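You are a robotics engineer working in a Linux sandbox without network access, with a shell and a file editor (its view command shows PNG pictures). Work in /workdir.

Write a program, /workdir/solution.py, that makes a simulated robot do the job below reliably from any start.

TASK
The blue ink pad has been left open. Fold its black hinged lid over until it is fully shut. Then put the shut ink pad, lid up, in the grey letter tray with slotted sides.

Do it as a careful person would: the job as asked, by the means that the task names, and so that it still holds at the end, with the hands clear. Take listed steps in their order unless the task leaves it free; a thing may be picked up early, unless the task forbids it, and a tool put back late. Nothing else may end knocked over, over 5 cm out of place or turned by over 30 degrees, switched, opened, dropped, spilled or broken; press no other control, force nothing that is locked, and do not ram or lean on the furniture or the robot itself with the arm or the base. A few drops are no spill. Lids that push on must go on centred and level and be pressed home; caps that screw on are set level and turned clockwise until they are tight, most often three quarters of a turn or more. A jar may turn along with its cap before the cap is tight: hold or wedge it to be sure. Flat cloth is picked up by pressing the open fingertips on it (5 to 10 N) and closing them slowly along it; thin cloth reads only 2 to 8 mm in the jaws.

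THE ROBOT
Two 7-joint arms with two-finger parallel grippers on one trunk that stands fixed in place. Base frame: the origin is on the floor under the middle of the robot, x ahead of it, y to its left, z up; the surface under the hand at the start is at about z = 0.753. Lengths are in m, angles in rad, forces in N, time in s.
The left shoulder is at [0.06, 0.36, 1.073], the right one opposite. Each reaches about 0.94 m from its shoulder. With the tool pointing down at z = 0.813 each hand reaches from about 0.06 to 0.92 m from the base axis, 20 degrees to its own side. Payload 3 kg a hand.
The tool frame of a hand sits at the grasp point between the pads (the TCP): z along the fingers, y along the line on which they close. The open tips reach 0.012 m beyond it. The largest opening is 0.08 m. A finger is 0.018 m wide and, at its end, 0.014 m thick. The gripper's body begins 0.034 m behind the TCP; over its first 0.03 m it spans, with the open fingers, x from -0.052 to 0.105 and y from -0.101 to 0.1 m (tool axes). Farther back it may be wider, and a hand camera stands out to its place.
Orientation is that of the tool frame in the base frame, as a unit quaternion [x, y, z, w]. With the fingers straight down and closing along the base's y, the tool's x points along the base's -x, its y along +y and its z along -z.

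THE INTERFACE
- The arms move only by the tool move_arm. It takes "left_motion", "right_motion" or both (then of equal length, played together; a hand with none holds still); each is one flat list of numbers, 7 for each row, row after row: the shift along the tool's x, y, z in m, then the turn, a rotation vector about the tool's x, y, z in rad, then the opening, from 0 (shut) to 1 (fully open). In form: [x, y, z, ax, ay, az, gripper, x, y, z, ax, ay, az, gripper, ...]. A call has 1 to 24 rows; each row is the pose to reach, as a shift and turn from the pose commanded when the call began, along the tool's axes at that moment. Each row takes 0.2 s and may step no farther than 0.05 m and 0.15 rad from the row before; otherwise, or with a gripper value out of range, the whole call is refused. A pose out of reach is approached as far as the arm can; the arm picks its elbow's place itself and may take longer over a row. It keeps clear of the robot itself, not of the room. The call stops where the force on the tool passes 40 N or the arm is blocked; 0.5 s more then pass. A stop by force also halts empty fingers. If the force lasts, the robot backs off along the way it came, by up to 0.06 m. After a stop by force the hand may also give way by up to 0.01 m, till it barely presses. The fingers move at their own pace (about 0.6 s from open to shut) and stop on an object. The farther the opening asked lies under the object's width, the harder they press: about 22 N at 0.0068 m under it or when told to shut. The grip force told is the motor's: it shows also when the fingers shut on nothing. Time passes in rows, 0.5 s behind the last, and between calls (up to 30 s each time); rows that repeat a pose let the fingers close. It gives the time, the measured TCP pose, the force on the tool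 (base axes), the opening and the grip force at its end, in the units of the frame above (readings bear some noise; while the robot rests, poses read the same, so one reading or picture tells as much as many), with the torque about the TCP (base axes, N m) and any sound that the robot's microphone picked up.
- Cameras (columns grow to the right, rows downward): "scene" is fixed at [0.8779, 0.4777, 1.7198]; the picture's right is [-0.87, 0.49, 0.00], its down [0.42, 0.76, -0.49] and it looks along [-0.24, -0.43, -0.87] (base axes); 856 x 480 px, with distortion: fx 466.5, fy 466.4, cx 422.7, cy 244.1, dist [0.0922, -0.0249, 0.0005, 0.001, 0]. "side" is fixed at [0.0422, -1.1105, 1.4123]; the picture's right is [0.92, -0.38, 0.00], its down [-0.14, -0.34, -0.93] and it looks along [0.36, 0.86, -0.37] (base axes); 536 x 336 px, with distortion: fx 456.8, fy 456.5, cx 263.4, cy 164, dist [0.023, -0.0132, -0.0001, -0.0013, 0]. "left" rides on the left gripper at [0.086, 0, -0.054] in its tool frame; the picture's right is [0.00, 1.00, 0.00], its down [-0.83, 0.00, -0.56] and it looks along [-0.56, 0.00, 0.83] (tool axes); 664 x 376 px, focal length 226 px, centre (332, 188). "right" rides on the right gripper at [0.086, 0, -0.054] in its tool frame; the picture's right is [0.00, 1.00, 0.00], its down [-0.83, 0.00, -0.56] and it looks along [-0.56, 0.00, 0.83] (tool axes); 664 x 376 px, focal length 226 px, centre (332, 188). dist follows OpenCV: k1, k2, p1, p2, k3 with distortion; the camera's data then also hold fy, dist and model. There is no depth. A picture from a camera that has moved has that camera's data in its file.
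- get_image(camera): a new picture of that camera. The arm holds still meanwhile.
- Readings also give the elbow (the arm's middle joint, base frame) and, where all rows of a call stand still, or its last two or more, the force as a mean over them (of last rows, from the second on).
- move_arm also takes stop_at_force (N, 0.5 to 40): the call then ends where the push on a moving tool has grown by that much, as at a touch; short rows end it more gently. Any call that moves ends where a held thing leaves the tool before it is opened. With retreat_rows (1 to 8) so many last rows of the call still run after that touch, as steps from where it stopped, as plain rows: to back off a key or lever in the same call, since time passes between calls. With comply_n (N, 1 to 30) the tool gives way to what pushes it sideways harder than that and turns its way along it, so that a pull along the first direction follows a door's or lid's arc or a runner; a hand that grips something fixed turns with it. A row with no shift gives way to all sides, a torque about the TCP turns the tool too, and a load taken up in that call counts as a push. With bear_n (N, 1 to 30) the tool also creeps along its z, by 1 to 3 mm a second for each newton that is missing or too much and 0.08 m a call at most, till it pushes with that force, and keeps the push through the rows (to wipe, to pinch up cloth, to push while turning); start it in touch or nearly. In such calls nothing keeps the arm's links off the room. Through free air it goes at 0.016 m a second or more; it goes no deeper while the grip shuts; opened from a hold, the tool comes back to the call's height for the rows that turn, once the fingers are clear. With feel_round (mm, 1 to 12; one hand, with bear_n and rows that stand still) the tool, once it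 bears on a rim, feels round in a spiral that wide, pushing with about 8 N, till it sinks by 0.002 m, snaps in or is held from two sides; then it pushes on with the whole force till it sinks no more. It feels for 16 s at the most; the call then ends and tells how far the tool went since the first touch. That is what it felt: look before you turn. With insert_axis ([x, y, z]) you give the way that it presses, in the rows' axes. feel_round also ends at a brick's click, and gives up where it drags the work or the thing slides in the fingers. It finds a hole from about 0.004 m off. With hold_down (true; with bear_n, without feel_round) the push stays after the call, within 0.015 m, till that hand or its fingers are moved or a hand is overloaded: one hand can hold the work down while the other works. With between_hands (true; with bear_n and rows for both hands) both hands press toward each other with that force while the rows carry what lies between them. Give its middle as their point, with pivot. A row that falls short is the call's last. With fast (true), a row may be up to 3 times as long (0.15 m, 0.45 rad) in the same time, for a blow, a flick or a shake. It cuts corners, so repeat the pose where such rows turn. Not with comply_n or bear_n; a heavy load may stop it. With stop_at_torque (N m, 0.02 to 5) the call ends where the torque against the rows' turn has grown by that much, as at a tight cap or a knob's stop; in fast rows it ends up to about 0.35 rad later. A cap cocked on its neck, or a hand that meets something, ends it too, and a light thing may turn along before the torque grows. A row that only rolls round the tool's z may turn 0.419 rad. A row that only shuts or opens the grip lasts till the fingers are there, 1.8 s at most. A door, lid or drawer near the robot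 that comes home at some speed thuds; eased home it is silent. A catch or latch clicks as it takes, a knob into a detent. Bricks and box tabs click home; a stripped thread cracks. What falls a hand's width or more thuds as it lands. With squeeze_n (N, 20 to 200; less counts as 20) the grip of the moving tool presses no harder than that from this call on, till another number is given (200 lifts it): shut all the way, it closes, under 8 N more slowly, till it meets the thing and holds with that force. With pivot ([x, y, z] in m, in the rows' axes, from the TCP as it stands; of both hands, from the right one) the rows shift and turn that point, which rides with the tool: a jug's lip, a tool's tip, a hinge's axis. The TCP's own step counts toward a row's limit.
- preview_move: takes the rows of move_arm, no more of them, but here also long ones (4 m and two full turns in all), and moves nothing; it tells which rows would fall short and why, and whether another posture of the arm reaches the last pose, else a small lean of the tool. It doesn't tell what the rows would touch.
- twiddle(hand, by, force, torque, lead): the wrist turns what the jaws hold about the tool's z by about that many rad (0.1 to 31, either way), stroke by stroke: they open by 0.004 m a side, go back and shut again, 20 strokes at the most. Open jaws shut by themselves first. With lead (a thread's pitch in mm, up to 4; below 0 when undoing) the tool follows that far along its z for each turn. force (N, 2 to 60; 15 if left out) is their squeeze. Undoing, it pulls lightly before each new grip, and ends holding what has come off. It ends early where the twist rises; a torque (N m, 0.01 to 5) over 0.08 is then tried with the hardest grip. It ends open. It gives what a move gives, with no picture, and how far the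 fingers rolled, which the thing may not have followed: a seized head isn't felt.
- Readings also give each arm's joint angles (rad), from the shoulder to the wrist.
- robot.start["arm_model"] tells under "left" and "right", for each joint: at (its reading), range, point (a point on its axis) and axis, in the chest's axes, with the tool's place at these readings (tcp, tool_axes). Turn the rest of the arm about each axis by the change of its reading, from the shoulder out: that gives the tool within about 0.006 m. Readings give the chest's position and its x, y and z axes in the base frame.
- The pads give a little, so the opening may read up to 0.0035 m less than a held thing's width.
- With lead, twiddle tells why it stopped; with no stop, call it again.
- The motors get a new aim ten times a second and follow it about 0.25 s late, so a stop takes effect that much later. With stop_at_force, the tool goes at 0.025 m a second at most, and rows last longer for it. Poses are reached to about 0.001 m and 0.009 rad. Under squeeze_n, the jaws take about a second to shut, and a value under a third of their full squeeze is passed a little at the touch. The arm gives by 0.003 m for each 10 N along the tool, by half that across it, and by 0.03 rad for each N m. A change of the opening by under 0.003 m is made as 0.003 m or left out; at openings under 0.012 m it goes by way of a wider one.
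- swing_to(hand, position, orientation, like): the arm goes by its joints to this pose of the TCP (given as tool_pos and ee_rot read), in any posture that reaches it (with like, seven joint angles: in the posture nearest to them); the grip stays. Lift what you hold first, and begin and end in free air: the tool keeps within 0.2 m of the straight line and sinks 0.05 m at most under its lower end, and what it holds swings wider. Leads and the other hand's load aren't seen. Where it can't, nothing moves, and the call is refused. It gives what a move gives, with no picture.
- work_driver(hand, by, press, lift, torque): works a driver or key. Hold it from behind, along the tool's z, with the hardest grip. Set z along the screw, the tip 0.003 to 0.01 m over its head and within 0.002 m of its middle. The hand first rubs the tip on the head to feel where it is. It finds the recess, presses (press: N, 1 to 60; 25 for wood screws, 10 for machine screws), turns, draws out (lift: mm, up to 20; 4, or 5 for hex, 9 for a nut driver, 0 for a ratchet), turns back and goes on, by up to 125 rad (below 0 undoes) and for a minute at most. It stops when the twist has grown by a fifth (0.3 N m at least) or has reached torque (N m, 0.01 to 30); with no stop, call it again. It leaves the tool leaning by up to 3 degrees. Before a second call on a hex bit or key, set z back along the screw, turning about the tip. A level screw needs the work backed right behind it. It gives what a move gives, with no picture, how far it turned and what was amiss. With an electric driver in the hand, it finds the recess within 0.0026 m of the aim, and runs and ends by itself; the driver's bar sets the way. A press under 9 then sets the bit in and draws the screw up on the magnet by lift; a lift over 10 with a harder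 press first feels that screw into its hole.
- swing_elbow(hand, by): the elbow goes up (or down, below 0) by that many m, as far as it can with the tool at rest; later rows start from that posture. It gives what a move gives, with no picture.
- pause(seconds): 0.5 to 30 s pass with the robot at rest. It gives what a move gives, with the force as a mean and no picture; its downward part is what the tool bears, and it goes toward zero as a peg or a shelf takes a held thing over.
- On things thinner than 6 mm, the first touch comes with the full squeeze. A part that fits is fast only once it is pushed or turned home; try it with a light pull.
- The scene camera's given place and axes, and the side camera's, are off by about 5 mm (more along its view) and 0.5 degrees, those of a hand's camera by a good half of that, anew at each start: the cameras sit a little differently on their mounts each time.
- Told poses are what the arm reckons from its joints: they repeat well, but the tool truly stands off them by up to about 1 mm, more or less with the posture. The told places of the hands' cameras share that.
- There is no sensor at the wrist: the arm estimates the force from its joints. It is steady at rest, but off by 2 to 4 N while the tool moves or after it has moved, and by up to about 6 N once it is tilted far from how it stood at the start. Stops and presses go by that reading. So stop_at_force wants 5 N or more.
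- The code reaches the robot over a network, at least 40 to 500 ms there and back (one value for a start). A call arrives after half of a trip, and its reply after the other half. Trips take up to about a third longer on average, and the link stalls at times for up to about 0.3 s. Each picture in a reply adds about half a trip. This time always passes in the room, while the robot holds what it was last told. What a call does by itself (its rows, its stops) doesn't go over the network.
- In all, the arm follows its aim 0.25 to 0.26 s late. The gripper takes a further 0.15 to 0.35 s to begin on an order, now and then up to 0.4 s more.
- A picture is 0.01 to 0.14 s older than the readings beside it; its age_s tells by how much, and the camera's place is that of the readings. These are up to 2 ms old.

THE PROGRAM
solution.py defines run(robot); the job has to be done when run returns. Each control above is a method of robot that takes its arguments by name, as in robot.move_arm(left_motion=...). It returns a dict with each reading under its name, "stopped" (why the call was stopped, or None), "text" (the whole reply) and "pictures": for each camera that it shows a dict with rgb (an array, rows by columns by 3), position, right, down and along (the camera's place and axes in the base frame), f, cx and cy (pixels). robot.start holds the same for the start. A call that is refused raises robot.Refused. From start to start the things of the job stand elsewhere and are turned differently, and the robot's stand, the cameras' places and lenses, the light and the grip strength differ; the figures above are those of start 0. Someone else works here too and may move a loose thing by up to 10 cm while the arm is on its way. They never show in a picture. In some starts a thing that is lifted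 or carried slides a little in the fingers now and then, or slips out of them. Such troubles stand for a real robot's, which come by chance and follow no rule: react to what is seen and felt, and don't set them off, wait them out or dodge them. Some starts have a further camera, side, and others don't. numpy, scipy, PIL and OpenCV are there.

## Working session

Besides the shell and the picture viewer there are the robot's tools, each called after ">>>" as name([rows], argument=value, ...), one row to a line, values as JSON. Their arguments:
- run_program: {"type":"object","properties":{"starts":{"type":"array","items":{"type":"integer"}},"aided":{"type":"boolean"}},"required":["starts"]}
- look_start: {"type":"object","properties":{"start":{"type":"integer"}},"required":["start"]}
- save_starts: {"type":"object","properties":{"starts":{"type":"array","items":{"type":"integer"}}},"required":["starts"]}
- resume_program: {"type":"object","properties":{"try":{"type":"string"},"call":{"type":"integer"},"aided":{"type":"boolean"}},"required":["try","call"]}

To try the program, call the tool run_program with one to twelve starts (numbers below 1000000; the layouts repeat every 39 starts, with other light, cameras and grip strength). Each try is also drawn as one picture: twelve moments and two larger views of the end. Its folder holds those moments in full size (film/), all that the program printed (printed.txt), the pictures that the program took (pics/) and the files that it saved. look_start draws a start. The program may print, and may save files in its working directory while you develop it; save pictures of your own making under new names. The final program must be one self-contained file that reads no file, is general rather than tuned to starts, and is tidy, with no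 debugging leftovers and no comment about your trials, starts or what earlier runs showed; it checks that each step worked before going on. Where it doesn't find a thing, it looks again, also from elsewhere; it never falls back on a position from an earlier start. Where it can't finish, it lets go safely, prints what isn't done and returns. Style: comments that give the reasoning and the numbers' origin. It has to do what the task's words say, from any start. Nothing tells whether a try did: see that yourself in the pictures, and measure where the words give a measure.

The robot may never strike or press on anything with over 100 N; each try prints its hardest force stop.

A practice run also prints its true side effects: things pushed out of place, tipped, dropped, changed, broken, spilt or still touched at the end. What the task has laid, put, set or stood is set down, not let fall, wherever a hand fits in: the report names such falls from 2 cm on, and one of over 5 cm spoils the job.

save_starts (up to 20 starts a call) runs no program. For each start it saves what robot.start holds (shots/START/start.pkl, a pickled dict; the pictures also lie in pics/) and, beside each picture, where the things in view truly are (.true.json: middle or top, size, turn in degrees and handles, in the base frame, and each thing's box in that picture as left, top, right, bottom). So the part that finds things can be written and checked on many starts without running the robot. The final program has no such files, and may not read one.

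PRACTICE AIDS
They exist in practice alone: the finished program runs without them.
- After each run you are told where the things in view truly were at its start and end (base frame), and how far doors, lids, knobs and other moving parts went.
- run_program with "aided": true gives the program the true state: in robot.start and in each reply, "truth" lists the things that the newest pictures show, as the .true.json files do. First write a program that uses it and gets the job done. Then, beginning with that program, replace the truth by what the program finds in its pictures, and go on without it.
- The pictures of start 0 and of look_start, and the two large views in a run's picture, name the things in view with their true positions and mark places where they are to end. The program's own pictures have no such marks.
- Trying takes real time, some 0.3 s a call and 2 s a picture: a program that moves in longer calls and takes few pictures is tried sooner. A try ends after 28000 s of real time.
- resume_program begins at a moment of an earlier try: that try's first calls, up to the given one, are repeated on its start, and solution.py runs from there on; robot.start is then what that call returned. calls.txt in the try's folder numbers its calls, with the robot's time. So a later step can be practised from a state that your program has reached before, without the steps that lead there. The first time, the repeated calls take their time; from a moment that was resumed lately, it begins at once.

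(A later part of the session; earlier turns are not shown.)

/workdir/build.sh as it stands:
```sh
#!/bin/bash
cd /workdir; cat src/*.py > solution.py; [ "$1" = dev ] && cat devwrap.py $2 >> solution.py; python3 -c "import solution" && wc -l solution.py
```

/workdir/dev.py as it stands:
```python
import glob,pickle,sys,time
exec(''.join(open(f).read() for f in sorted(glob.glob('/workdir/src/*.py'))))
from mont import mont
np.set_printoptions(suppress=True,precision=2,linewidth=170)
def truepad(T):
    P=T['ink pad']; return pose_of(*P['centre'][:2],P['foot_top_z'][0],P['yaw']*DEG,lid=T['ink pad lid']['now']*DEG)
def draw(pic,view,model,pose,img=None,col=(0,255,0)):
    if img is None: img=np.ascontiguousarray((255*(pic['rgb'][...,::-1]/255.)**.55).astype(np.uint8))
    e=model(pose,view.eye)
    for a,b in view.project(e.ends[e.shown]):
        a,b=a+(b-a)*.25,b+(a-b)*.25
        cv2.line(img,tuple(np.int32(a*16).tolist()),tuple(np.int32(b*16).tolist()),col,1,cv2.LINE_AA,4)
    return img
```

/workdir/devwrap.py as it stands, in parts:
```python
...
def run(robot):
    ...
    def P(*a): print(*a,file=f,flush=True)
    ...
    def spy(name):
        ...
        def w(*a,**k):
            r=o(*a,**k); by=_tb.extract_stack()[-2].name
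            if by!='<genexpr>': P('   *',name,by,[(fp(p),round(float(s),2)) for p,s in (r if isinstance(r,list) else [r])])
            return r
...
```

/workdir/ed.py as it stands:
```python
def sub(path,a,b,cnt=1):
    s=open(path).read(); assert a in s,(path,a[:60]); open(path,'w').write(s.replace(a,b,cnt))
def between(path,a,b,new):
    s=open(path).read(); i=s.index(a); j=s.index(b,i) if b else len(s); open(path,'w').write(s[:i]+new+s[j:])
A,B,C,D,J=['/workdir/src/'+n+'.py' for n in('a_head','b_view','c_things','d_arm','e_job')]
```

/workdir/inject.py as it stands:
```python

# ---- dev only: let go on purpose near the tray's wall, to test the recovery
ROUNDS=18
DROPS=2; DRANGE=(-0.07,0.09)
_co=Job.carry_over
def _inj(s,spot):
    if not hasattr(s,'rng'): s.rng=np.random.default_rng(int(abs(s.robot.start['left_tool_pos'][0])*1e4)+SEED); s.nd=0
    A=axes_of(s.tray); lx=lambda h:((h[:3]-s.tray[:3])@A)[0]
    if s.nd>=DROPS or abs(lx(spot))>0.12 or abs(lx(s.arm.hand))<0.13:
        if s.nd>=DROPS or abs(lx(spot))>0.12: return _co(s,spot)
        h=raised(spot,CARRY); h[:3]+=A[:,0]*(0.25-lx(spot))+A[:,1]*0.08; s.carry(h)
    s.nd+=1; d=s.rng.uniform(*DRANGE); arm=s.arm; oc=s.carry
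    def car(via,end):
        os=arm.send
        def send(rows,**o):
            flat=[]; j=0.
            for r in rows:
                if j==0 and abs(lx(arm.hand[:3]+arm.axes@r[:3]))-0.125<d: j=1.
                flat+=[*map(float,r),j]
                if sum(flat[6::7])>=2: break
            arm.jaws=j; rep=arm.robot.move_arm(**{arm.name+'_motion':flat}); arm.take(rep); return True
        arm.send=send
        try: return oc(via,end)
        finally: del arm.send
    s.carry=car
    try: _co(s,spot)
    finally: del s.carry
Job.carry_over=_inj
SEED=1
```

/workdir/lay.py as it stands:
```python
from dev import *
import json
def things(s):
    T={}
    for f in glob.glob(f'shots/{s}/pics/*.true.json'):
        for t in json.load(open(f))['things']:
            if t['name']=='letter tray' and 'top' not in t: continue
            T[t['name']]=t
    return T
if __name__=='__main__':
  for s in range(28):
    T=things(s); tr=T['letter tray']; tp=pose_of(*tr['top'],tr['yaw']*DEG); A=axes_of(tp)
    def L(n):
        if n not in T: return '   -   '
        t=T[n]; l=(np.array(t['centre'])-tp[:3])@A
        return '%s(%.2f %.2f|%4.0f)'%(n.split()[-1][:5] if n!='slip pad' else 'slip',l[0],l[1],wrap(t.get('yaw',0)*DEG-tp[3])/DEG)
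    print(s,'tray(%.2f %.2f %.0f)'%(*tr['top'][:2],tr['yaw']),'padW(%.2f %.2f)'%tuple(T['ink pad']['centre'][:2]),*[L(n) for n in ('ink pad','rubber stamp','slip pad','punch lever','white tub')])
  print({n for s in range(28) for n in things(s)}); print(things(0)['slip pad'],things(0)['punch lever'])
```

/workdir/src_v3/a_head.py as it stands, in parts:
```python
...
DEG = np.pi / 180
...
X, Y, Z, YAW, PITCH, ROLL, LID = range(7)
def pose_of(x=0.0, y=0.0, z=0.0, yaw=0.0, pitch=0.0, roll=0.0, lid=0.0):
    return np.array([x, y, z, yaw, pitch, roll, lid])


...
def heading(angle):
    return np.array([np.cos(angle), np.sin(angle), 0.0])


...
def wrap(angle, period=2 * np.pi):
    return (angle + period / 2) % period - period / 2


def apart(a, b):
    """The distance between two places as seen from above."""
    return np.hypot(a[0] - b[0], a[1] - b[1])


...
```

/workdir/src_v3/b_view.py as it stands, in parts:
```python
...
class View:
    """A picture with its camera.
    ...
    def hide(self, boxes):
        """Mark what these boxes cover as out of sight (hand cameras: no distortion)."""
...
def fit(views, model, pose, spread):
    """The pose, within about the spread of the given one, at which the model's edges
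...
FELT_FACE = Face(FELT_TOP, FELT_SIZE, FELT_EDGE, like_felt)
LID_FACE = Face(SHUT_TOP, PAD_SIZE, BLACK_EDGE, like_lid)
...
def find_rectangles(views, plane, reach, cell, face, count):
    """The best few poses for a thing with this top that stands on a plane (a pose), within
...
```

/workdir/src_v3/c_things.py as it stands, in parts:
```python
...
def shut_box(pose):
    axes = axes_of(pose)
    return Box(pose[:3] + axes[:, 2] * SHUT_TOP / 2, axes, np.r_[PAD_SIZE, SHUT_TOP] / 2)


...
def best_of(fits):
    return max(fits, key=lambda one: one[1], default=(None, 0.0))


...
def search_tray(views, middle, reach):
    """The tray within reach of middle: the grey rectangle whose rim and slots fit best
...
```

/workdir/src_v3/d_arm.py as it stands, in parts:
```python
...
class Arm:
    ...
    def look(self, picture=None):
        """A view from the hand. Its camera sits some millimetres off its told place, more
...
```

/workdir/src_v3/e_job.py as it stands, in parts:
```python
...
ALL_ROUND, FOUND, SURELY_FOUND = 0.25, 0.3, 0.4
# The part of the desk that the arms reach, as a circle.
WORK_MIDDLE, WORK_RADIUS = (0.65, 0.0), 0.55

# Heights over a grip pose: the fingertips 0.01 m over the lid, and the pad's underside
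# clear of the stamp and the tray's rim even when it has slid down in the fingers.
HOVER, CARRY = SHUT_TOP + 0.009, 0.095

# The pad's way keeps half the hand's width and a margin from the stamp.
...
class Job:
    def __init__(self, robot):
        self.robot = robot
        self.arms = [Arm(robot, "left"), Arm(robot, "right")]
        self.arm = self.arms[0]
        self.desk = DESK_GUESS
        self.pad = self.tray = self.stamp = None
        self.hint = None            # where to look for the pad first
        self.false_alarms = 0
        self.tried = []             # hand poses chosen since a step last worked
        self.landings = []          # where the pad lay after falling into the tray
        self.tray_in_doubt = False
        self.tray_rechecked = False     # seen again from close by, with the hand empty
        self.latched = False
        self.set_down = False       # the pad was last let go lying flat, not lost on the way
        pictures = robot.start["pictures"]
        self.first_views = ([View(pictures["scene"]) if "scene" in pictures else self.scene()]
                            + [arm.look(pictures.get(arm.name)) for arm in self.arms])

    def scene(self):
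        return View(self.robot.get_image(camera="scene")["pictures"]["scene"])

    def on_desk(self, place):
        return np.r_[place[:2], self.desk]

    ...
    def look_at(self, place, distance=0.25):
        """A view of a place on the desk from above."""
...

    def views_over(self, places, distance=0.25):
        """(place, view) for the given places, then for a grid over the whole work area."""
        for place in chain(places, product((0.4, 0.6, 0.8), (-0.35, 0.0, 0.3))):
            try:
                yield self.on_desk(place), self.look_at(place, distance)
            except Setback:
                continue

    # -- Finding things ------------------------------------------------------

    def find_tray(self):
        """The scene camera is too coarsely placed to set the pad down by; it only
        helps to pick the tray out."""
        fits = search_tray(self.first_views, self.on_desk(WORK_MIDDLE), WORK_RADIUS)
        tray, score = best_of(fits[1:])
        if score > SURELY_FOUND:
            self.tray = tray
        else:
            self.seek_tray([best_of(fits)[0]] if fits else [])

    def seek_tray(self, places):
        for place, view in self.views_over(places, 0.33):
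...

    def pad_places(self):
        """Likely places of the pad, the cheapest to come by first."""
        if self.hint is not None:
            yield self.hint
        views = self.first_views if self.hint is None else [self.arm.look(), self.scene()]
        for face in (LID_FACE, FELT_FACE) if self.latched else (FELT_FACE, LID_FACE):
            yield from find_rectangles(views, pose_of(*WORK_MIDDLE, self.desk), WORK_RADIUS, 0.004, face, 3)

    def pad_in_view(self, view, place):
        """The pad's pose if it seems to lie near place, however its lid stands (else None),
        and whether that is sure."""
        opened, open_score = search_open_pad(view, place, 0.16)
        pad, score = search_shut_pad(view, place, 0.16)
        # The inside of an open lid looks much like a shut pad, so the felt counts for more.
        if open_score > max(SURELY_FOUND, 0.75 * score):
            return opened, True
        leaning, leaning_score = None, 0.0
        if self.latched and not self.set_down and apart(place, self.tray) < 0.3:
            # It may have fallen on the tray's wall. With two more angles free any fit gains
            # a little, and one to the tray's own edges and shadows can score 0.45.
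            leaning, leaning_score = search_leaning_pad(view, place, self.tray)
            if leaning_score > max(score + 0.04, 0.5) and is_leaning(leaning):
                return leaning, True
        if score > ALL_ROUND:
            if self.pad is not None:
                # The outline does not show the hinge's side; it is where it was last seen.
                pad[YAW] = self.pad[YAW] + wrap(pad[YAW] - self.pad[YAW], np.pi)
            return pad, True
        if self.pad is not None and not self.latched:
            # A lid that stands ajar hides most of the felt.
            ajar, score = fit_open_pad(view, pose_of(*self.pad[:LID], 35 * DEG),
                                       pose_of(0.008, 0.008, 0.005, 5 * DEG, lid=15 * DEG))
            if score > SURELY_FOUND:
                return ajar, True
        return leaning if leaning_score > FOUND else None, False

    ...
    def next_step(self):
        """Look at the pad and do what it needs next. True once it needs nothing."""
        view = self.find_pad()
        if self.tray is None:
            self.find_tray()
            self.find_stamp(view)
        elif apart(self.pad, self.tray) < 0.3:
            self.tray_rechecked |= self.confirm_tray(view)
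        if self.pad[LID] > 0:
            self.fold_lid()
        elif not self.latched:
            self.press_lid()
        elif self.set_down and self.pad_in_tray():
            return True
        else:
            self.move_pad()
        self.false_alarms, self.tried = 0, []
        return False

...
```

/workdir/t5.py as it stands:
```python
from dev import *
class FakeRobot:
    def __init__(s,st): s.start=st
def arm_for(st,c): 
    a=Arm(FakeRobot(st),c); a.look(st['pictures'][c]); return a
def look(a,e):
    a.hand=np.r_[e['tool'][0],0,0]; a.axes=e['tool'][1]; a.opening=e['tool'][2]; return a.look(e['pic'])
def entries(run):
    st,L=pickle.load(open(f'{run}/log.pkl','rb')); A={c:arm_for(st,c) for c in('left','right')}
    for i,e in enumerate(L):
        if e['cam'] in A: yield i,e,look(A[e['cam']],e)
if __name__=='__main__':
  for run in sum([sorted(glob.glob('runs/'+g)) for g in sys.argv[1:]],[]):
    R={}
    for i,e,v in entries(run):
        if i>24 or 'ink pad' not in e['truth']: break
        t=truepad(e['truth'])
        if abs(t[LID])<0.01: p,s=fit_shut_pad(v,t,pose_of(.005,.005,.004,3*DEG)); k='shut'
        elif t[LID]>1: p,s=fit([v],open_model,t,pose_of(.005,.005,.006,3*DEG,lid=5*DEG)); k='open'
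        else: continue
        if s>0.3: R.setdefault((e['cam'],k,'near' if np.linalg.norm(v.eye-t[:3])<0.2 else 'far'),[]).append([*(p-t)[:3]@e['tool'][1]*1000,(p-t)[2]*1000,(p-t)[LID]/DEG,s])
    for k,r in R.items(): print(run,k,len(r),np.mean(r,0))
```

View /workdir/v/a.png

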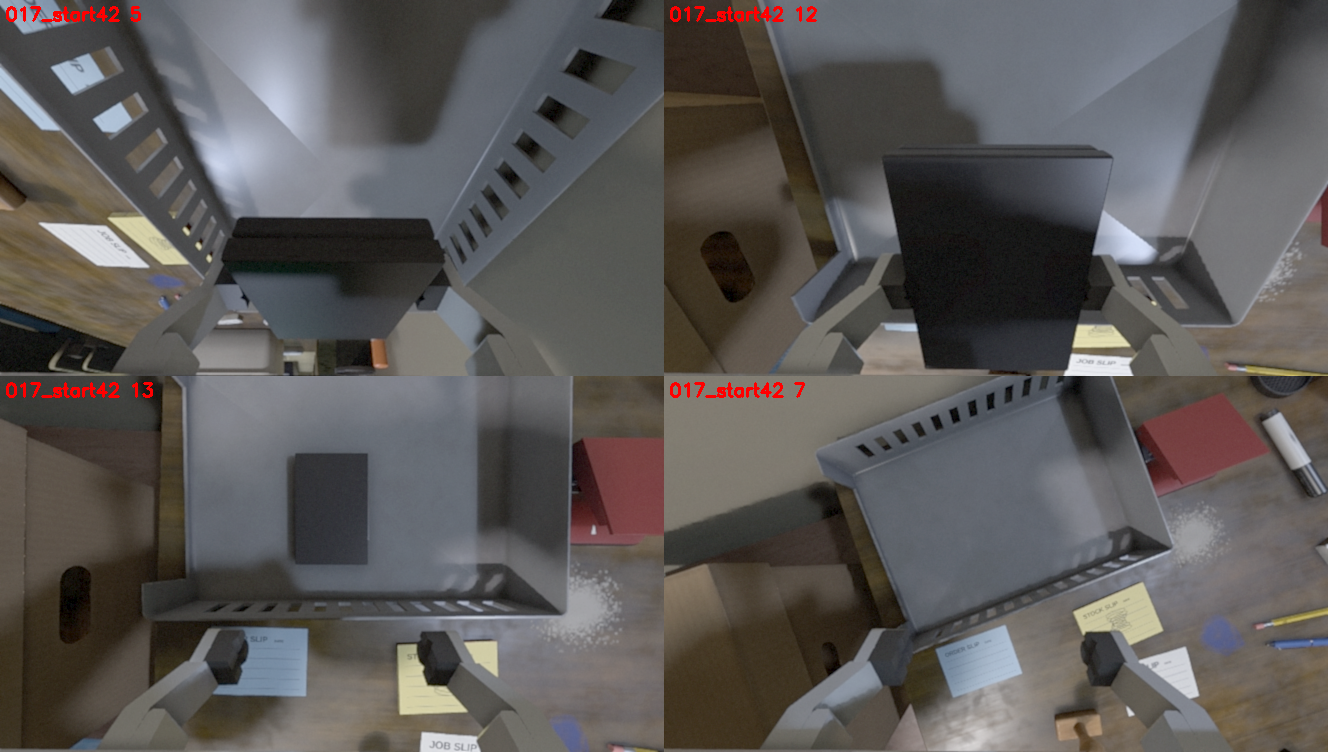

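>>> save_starts(starts=[78,79,80,81,82,83,84,85,86,87,88,89,90,91,92,93,94,95,96,97])

```text
shots/78: start.pkl, pics/000_scene.true.json, pics/000_right.true.json, pics/000_left.true.json, pics/000_side.true.json
shots/79: start.pkl, pics/000_scene.true.json, pics/000_right.true.json, pics/000_left.true.json, pics/000_side.true.json
shots/80: start.pkl, pics/000_scene.true.json, pics/000_right.true.json, pics/000_left.true.json, pics/000_side.true.json
shots/81: start.pkl, pics/000_scene.true.json, pics/000_right.true.json, pics/000_left.true.json, pics/000_side.true.json
shots/82: start.pkl, pics/000_scene.true.json, pics/000_right.true.json, pics/000_left.true.json, pics/000_side.true.json
shots/83: start.pkl, pics/000_scene.true.json, pics/000_right.true.json, pics/000_left.true.json, pics/000_side.true.json
shots/84: start.pkl, pics/000_scene.true.json, pics/000_right.true.json, pics/000_left.true.json, pics/000_side.true.json
shots/85: start.pkl, pics/000_scene.true.json, pics/000_right.true.json, pics/000_left.true.json, pics/000_side.true.json
shots/86: start.pkl, pics/000_scene.true.json, pics/000_right.true.json, pics/000_left.true.json, pics/000_side.true.json
shots/87: start.pkl, pics/000_scene.true.json, pics/000_right.true.json, pics/000_left.true.json, pics/000_side.true.json
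shots/88: start.pkl, pics/000_scene.true.json, pics/000_right.true.json, pics/000_left.true.json, pics/000_side.true.json
shots/89: start.pkl, pics/000_scene.true.json, pics/000_right.true.json, pics/000_left.true.json, pics/000_side.true.json
shots/90: start.pkl, pics/000_scene.true.json, pics/000_right.true.json, pics/000_left.true.json, pics/000_side.true.json
shots/91: start.pkl, pics/000_scene.true.json, pics/000_right.true.json, pics/000_left.true.json, pics/000_side.true.json
shots/92: start.pkl, pics/000_scene.true.json, pics/000_right.true.json, pics/000_left.true.json, pics/000_side.true.json
shots/93: start.pkl, pics/000_scene.true.json, pics/000_right.true.json, pics/000_left.true.json, pics/000_side.true.json
shots/94: start.pkl, pics/000_scene.true.json, pics/000_right.true.json, pics/000_left.true.json, pics/000_side.true.json
shots/95: start.pkl, pics/000_scene.true.json, pics/000_right.true.json, pics/000_left.true.json, pics/000_side.true.json
shots/96: start.pkl, pics/000_scene.true.json, pics/000_right.true.json, pics/000_left.true.json, pics/000_side.true.json
shots/97: start.pkl, pics/000_scene.true.json, pics/000_right.true.json, pics/000_left.true.json, pics/000_side.true.json
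```

>>> save_starts(starts=[98,99,100,101,102,103,104,105,117,118,120,123,125,130,132,133,136,140,142,144])

```text
shots/98: start.pkl, pics/000_scene.true.json, pics/000_right.true.json, pics/000_left.true.json, pics/000_side.true.json
shots/99: start.pkl, pics/000_scene.true.json, pics/000_right.true.json, pics/000_left.true.json, pics/000_side.true.json
shots/100: start.pkl, pics/000_scene.true.json, pics/000_right.true.json, pics/000_left.true.json, pics/000_side.true.json
shots/101: start.pkl, pics/000_scene.true.json, pics/000_right.true.json, pics/000_left.true.json, pics/000_side.true.json
shots/102: start.pkl, pics/000_scene.true.json, pics/000_right.true.json, pics/000_left.true.json, pics/000_side.true.json
shots/103: start.pkl, pics/000_scene.true.json, pics/000_right.true.json, pics/000_left.true.json, pics/000_side.true.json
shots/104: start.pkl, pics/000_scene.true.json, pics/000_right.true.json, pics/000_left.true.json, pics/000_side.true.json
shots/105: start.pkl, pics/000_scene.true.json, pics/000_right.true.json, pics/000_left.true.json, pics/000_side.true.json
shots/117: start.pkl, pics/000_scene.true.json, pics/000_right.true.json, pics/000_left.true.json, pics/000_side.true.json
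shots/118: start.pkl, pics/000_scene.true.json, pics/000_right.true.json, pics/000_left.true.json, pics/000_side.true.json
shots/120: start.pkl, pics/000_scene.true.json, pics/000_right.true.json, pics/000_left.true.json, pics/000_side.true.json
shots/123: start.pkl, pics/000_scene.true.json, pics/000_right.true.json, pics/000_left.true.json, pics/000_side.true.json
shots/125: start.pkl, pics/000_scene.true.json, pics/000_right.true.json, pics/000_left.true.json, pics/000_side.true.json
shots/130: start.pkl, pics/000_scene.true.json, pics/000_right.true.json, pics/000_left.true.json, pics/000_side.true.json
shots/132: start.pkl, pics/000_scene.true.json, pics/000_right.true.json, pics/000_left.true.json, pics/000_side.true.json
shots/133: start.pkl, pics/000_scene.true.json, pics/000_right.true.json, pics/000_left.true.json, pics/000_side.true.json
shots/136: start.pkl, pics/000_scene.true.json, pics/000_right.true.json, pics/000_left.true.json, pics/000_side.true.json
shots/140: start.pkl, pics/000_scene.true.json, pics/000_right.true.json, pics/000_left.true.json, pics/000_side.true.json
shots/142: start.pkl, pics/000_scene.true.json, pics/000_right.true.json, pics/000_left.true.json, pics/000_side.true.json
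shots/144: start.pkl, pics/000_scene.true.json, pics/000_right.true.json, pics/000_left.true.json, pics/000_side.true.json
```

```bash
cd /workdir && cat > t24.py <<'EOF'
from t5 import *
rng=np.random.default_rng(0)
for run,ii in (('017_start42',(5,12)),('016_start26',(9,14,19,24)),('017_start40',(14,)),('016_start23',(9,)),('017_start58',(5,))):
  for i,e,v in entries('runs/'+run):
    if i not in ii: continue
    T=e['truth']; t=pose_of(*T['letter tray']['top'],T['letter tray']['yaw']*DEG)-pose_of(z=.004)
    b=shut_box(truepad(T)); v.hide([b._replace(half=b.half+(.008,.003,.003))])
    f=lambda d,a=0:fit([v],tray_model,t+pose_of(*d*heading(rng.uniform(0,7))+(0,0,rng.normal()*.002),rng.normal()*a*DEG),pose_of(.005,.005,.003,DEG))[1]
    print(run,i,'near',np.percentile([f(.005,.4) for _ in range(10)],[0,50]),'moved 3cm',np.percentile([f(.03,2) for _ in range(20)],[50,90,100]),'7cm',np.percentile([f(.07,2) for _ in range(20)],[50,90,100]))
EOF
OMP_NUM_THREADS=1 python3 t24.py
```

```text
017_start42 5 near [0.52 0.52] moved 3cm [0.23 0.52 0.53] 7cm [0.05 0.15 0.16]
017_start42 12 near [0.64 0.68] moved 3cm [0.48 0.62 0.65] 7cm [0.12 0.25 0.36]
016_start26 9 near [0.56 0.56] moved 3cm [0.3  0.38 0.4 ] 7cm [0.19 0.5  0.6 ]
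016_start26 14 near [0.47 0.47] moved 3cm [0.27 0.32 0.4 ] 7cm [0.2  0.46 0.51]
016_start26 19 near [0.58 0.59] moved 3cm [0.47 0.56 0.61] 7cm [0.12 0.27 0.33]
016_start26 24 near [0.66 0.66] moved 3cm [0.28 0.51 0.64] 7cm [0.18 0.28 0.42]
017_start40 14 near [0.6  0.68] moved 3cm [0.38 0.57 0.68] 7cm [0.06 0.5  0.67]
016_start23 9 near [0.67 0.67] moved 3cm [0.32 0.61 0.64] 7cm [0.25 0.38 0.4 ]
017_start58 5 near [0.64 0.64] moved 3cm [0.34 0.45 0.56] 7cm [0.15 0.57 0.6 ]
```

```bash
cd /workdir && python3 - <<'EOF'
from ed import *
sub(J,'''        if score > SURELY_FOUND:
            self.tray = tray
        return score > SURELY_FOUND
''','''        if score > SURELY_FOUND:
            self.tray = tray
            return True
        # Too few of its edges may be in sight to place it by; then it will do if those have not moved.
        return fit([view], tray_model, self.tray, pose_of(0.005, 0.005, 0.003, DEG))[1] > 0.45
''')
EOF
cat > t25.py <<'EOF'
from t5 import *
from lay import things
from multiprocessing import Pool
def one(s):
    S=pickle.load(open(f'shots/{s}/start.pkl','rb')); T=things(s); tr=T['letter tray']; t=pose_of(*tr['top'],tr['yaw']*DEG)-pose_of(z=.004)
    j=Job(FakeRobot(S)); pc=np.array(T['ink pad']['centre'])
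    d=[apart(p,pc) for p in j.pad_places()]; k=next((i for i,x in enumerate(d) if x<.06),-1)
    F=search_tray(j.first_views,np.r_[WORK_MIDDLE,t[2]-0.002],WORK_RADIUS); p,c=best_of(F[1:]); q,_=best_of(F)
    e=lambda p:'-' if p is None else '%.0f/%.0f'%(1000*apart(p,t),wrap(p[3]-t[3])/DEG)
    return f'{s}: pad#{k} {1000*d[k]:.0f} tray {e(p)} {c:.2f}'+(' seek '+e(q) if c<.4 else '')
if __name__=='__main__':
    cv2.setNumThreads(1)
    with Pool(2) as P: print(' | '.join(P.map(one,eval(sys.argv[1]),1)))
EOF
time OMP_NUM_THREADS=1 python3 t25.py '[*range(78,106),117,118,120,123,125,130,132,133,136,140,142,144]'
```

```text
78: pad#0 3 tray 3/0 0.67 | 79: pad#0 4 tray 2/1 0.63 | 80: pad#0 18 tray 4/-1 0.66 | 81: pad#0 2 tray 4/0 0.68 | 82: pad#0 13 tray 6/-1 0.69 | 83: pad#0 5 tray 2/1 0.62 | 84: pad#0 3 tray 4/0 0.66 | 85: pad#0 6 tray 5/-0 0.64 | 86: pad#0 18 tray 5/-0 0.33 seek 7/-0 | 87: pad#0 12 tray 6/0 0.65 | 88: pad#0 4 tray 3/-1 0.69 | 89: pad#0 11 tray 5/-0 0.66 | 90: pad#0 12 tray 4/-0 0.66 | 91: pad#0 0 tray 5/-0 0.57 | 92: pad#0 2 tray 1/-0 0.64 | 93: pad#0 13 tray 4/1 0.48 | 94: pad#0 5 tray 3/1 0.69 | 95: pad#0 11 tray 4/1 0.68 | 96: pad#0 7 tray 4/-1 0.65 | 97: pad#0 5 tray 5/0 0.64 | 98: pad#0 7 tray 4/0 0.67 | 99: pad#0 13 tray 6/-0 0.67 | 100: pad#-1 521 tray 4/-1 0.66 | 101: pad#0 12 tray 2/0 0.67 | 102: pad#0 5 tray 1/0 0.63 | 103: pad#0 13 tray 2/-1 0.68 | 104: pad#0 19 tray 4/-0 0.68 | 105: pad#0 5 tray 2/1 0.66 | 117: pad#0 10 tray 4/0 0.67 | 118: pad#0 6 tray 5/0 0.67 | 120: pad#0 20 tray 2/1 0.66 | 123: pad#0 3 tray 6/0 0.51 | 125: pad#0 11 tray 3/-0 0.65 | 130: pad#0 8 tray 4/-1 0.43 | 132: pad#0 4 tray 3/0 0.61 | 133: pad#0 4 tray 12/0 0.30 seek 2/0 | 136: pad#0 2 tray 2/-0 0.67 | 140: pad#0 9 tray 3/0 0.64 | 142: pad#0 4 tray 8/-1 0.64 | 144: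 pad#0 1 tray 5/-0 0.64
real	3m1.415s
user	5m53.688s
sys	0m1.707s
```

```bash
cd /workdir && python3 - <<'EOF'
from t5 import *
from lay import things
s=100
S=pickle.load(open(f'shots/{s}/start.pkl','rb')); T=things(s); print(T['ink pad'],T['ink pad lid'])
j=Job(FakeRobot(S)); print([p[:4] for p in j.pad_places()])
ims=[cv2.resize(draw(S['pictures'][c],View(S['pictures'][c]),open_model,truepad(T)),(664,376)) for c in('scene','left','right','side')]
cv2.imwrite('v/a.png',np.vstack([np.hstack(ims[:2]),np.hstack(ims[2:])]))
EOF
```

```text
{'name': 'ink pad', 'centre': [0.367, -0.178, 0.762], 'size': [0.11, 0.072, 0.014], 'yaw': 3.0, 'tilt': 0, 'foot_top_z': [0.755, 0.769]} {'name': 'ink pad lid', 'centre': [0.364, -0.115, 0.792], 'handles': [[0.363, -0.096, 0.823]], 'moves': 'turns', 'axis': [-1.0, -0.06, 0.0], 'pivot': [0.365, -0.141, 0.765], 'now': 125.2, 'shut_open': [0.0, 178.0]}
[array([ 0.61, -0.09,  0.75,  1.61]), array([ 0.59, -0.08,  0.75,  0.56]), array([ 0.63, -0.08,  0.75,  2.58]), array([0.56, 0.03, 0.75, 1.68]), array([0.81, 0.06, 0.75, 2.79]), array([0.84, 0.04, 0.75, 0.  ])]
```

View /workdir/v/a.png

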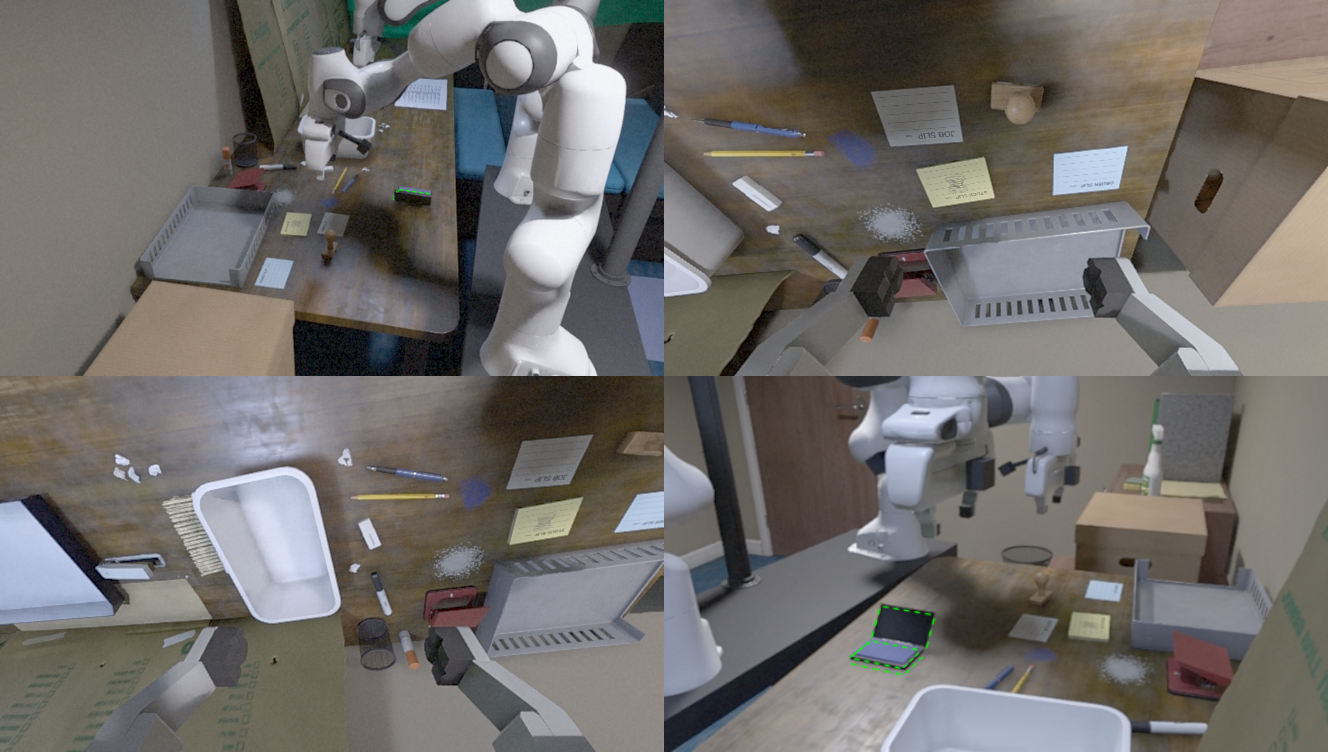

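```bash
cd /workdir && python3 - <<'EOF'
from ed import *
between(J,'        pictures = robot.start["pictures"]','    def on_desk','''        pictures = robot.start["pictures"]
        self.first_views = [View(pictures["scene"]), *(arm.look(pictures[arm.name]) for arm in self.arms)]
        self.side_views = [View(pictures["side"])] if "side" in pictures else []

    def scene(self):
        return View(self.robot.get_image(camera="scene")["pictures"]["scene"])

''')
between(J,'    def views_over','    # -- Finding things','''    def views_over(self, places, distance=0.25):
        """(place, view) for the given places, then for a grid over the whole work area."""
        visited = []
        for place in chain(places, SEARCH_GRID):
            if all(apart(place, other) > 0.04 for other in visited):
                visited.append(place)
                try:
                    yield self.on_desk(place), self.look_at(place, distance)
                except Setback:
                    continue

''')
between(J,'    def pad_places','    def pad_in_view','''    def pad_places(self):
        """Likely places of the pad, the cheapest to come by first."""
        if self.pad is None:
            views, faces = self.first_views + self.side_views, [FELT_FACE]
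        else:
            yield self.hint
            views = [self.arm.look(), self.scene()]
            faces = [LID_FACE, FELT_FACE] if self.latched else [FELT_FACE, LID_FACE]
        for face in faces:
            yield from find_rectangles(views, pose_of(*WORK_MIDDLE, self.desk), WORK_RADIUS, 0.004, face, 3)

''')
sub(J,'''            return opened, True
        leaning, leaning_score = None, 0.0
''','''            return opened, True
        if self.pad is None:            # it starts open
            return opened, False
        leaning, leaning_score = None, 0.0
''')
sub(J,'''            if self.pad is not None:
                # The outline does not show the hinge's side; it is where it was last seen.
                pad[YAW] = self.pad[YAW] + wrap(pad[YAW] - self.pad[YAW], np.pi)
''','''            # The outline does not show the hinge's side; it is where it was last seen.
            pad[YAW] = self.pad[YAW] + wrap(pad[YAW] - self.pad[YAW], np.pi)
''')
sub(J,'if self.pad is not None and not self.latched:','if not self.latched:')
sub(J,'''WORK_MIDDLE, WORK_RADIUS = (0.65, 0.0), 0.55
''','''WORK_MIDDLE, WORK_RADIUS = (0.65, 0.0), 0.55

# A close view is searched this far round its middle; the grid's views leave no gap between them.
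CLOSE_RADIUS = 0.16
SEARCH_GRID = list(product((0.38, 0.6, 0.82), (-0.22, 0.0, 0.22, -0.44, 0.44)))
''')
sub(J,'place, 0.16)','place, CLOSE_RADIUS)',2)
sub('t25.py','''    F=search''','''    if len(sys.argv)>2: return f'{s}:#{k} {1000*d[k]:.0f}'
    F=search''')
EOF
time OMP_NUM_THREADS=1 python3 t25.py '[*range(28),*range(78,106),117,118,120,123,125,130,132,133,136,140,142,144]' pad; cat resume19.py
```

```text
0:#0 3 | 1:#0 5 | 2:#0 5 | 3:#0 13 | 4:#0 9 | 5:#0 5 | 6:#0 3 | 7:#0 12 | 8:#0 5 | 9:#0 1 | 10:#0 1 | 11:#0 4 | 12:#0 13 | 13:#0 4 | 14:#0 1 | 15:#0 4 | 16:#0 7 | 17:#0 6 | 18:#0 9 | 19:#0 6 | 20:#0 5 | 21:#0 12 | 22:#0 10 | 23:#0 9 | 24:#0 10 | 25:#0 4 | 26:#0 8 | 27:#0 12 | 78:#0 3 | 79:#0 4 | 80:#0 13 | 81:#0 6 | 82:#0 16 | 83:#0 2 | 84:#0 3 | 85:#0 2 | 86:#0 9 | 87:#0 12 | 88:#0 4 | 89:#0 9 | 90:#0 8 | 91:#0 4 | 92:#0 4 | 93:#0 4 | 94:#0 9 | 95:#0 20 | 96:#0 11 | 97:#0 7 | 98:#0 7 | 99:#0 3 | 100:#0 5 | 101:#0 15 | 102:#0 5 | 103:#0 9 | 104:#0 13 | 105:#0 8 | 117:#0 5 | 118:#0 6 | 120:#0 13 | 123:#0 3 | 125:#0 7 | 130:#0 9 | 132:#0 1 | 133:#0 8 | 136:#0 2 | 140:#0 4 | 142:#0 4 | 144:#0 1

_Job=Job
class Job(_Job):
    def __init__(s,robot):
        st,_=_pk.load(open('/workdir/runs/%s/log.pkl'%RES,'rb')); now=robot.start; robot.start=st
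        _Job.__init__(s,robot)
        for a in s.arms: a.take(now)
        s.find_tray(); s.desk=s.tray[Z]; s.latched=True; s.pad=s.hint=pose_of(*HINT,s.desk)
RES='014_start19'; HINT=(0.9,0.15)
real	0m55.799s
user	1m46.440s
sys	0m2.994s
```

```bash
cd /workdir && python3 - <<'EOF'
from ed import *
sub(J,'''# A close view is searched this far round its middle; the grid's views leave no gap between them.
''','''# A close view is searched this far round its middle; the grid's views leave no gap between them.
# Its far corners are left out, as the room's wall may be there.
''')
sub(J,'list(product((0.38, 0.6, 0.82), (-0.22, 0.0, 0.22, -0.44, 0.44)))','[place for place in product((0.38, 0.58, 0.78), (-0.22, 0.0, 0.22, -0.44, 0.44))\n               if np.hypot(*place) < 0.85]')
sub('inject.py','ROUNDS=18','ROUNDS=22'); sub('inject.py','SEED=1','SEED=2')
sub('devwrap.py',"if by!='<genexpr>':","if by not in('<genexpr>','try_shut_pad'):")
EOF
./build.sh dev inject.py
```

```text
1473 solution.py
```

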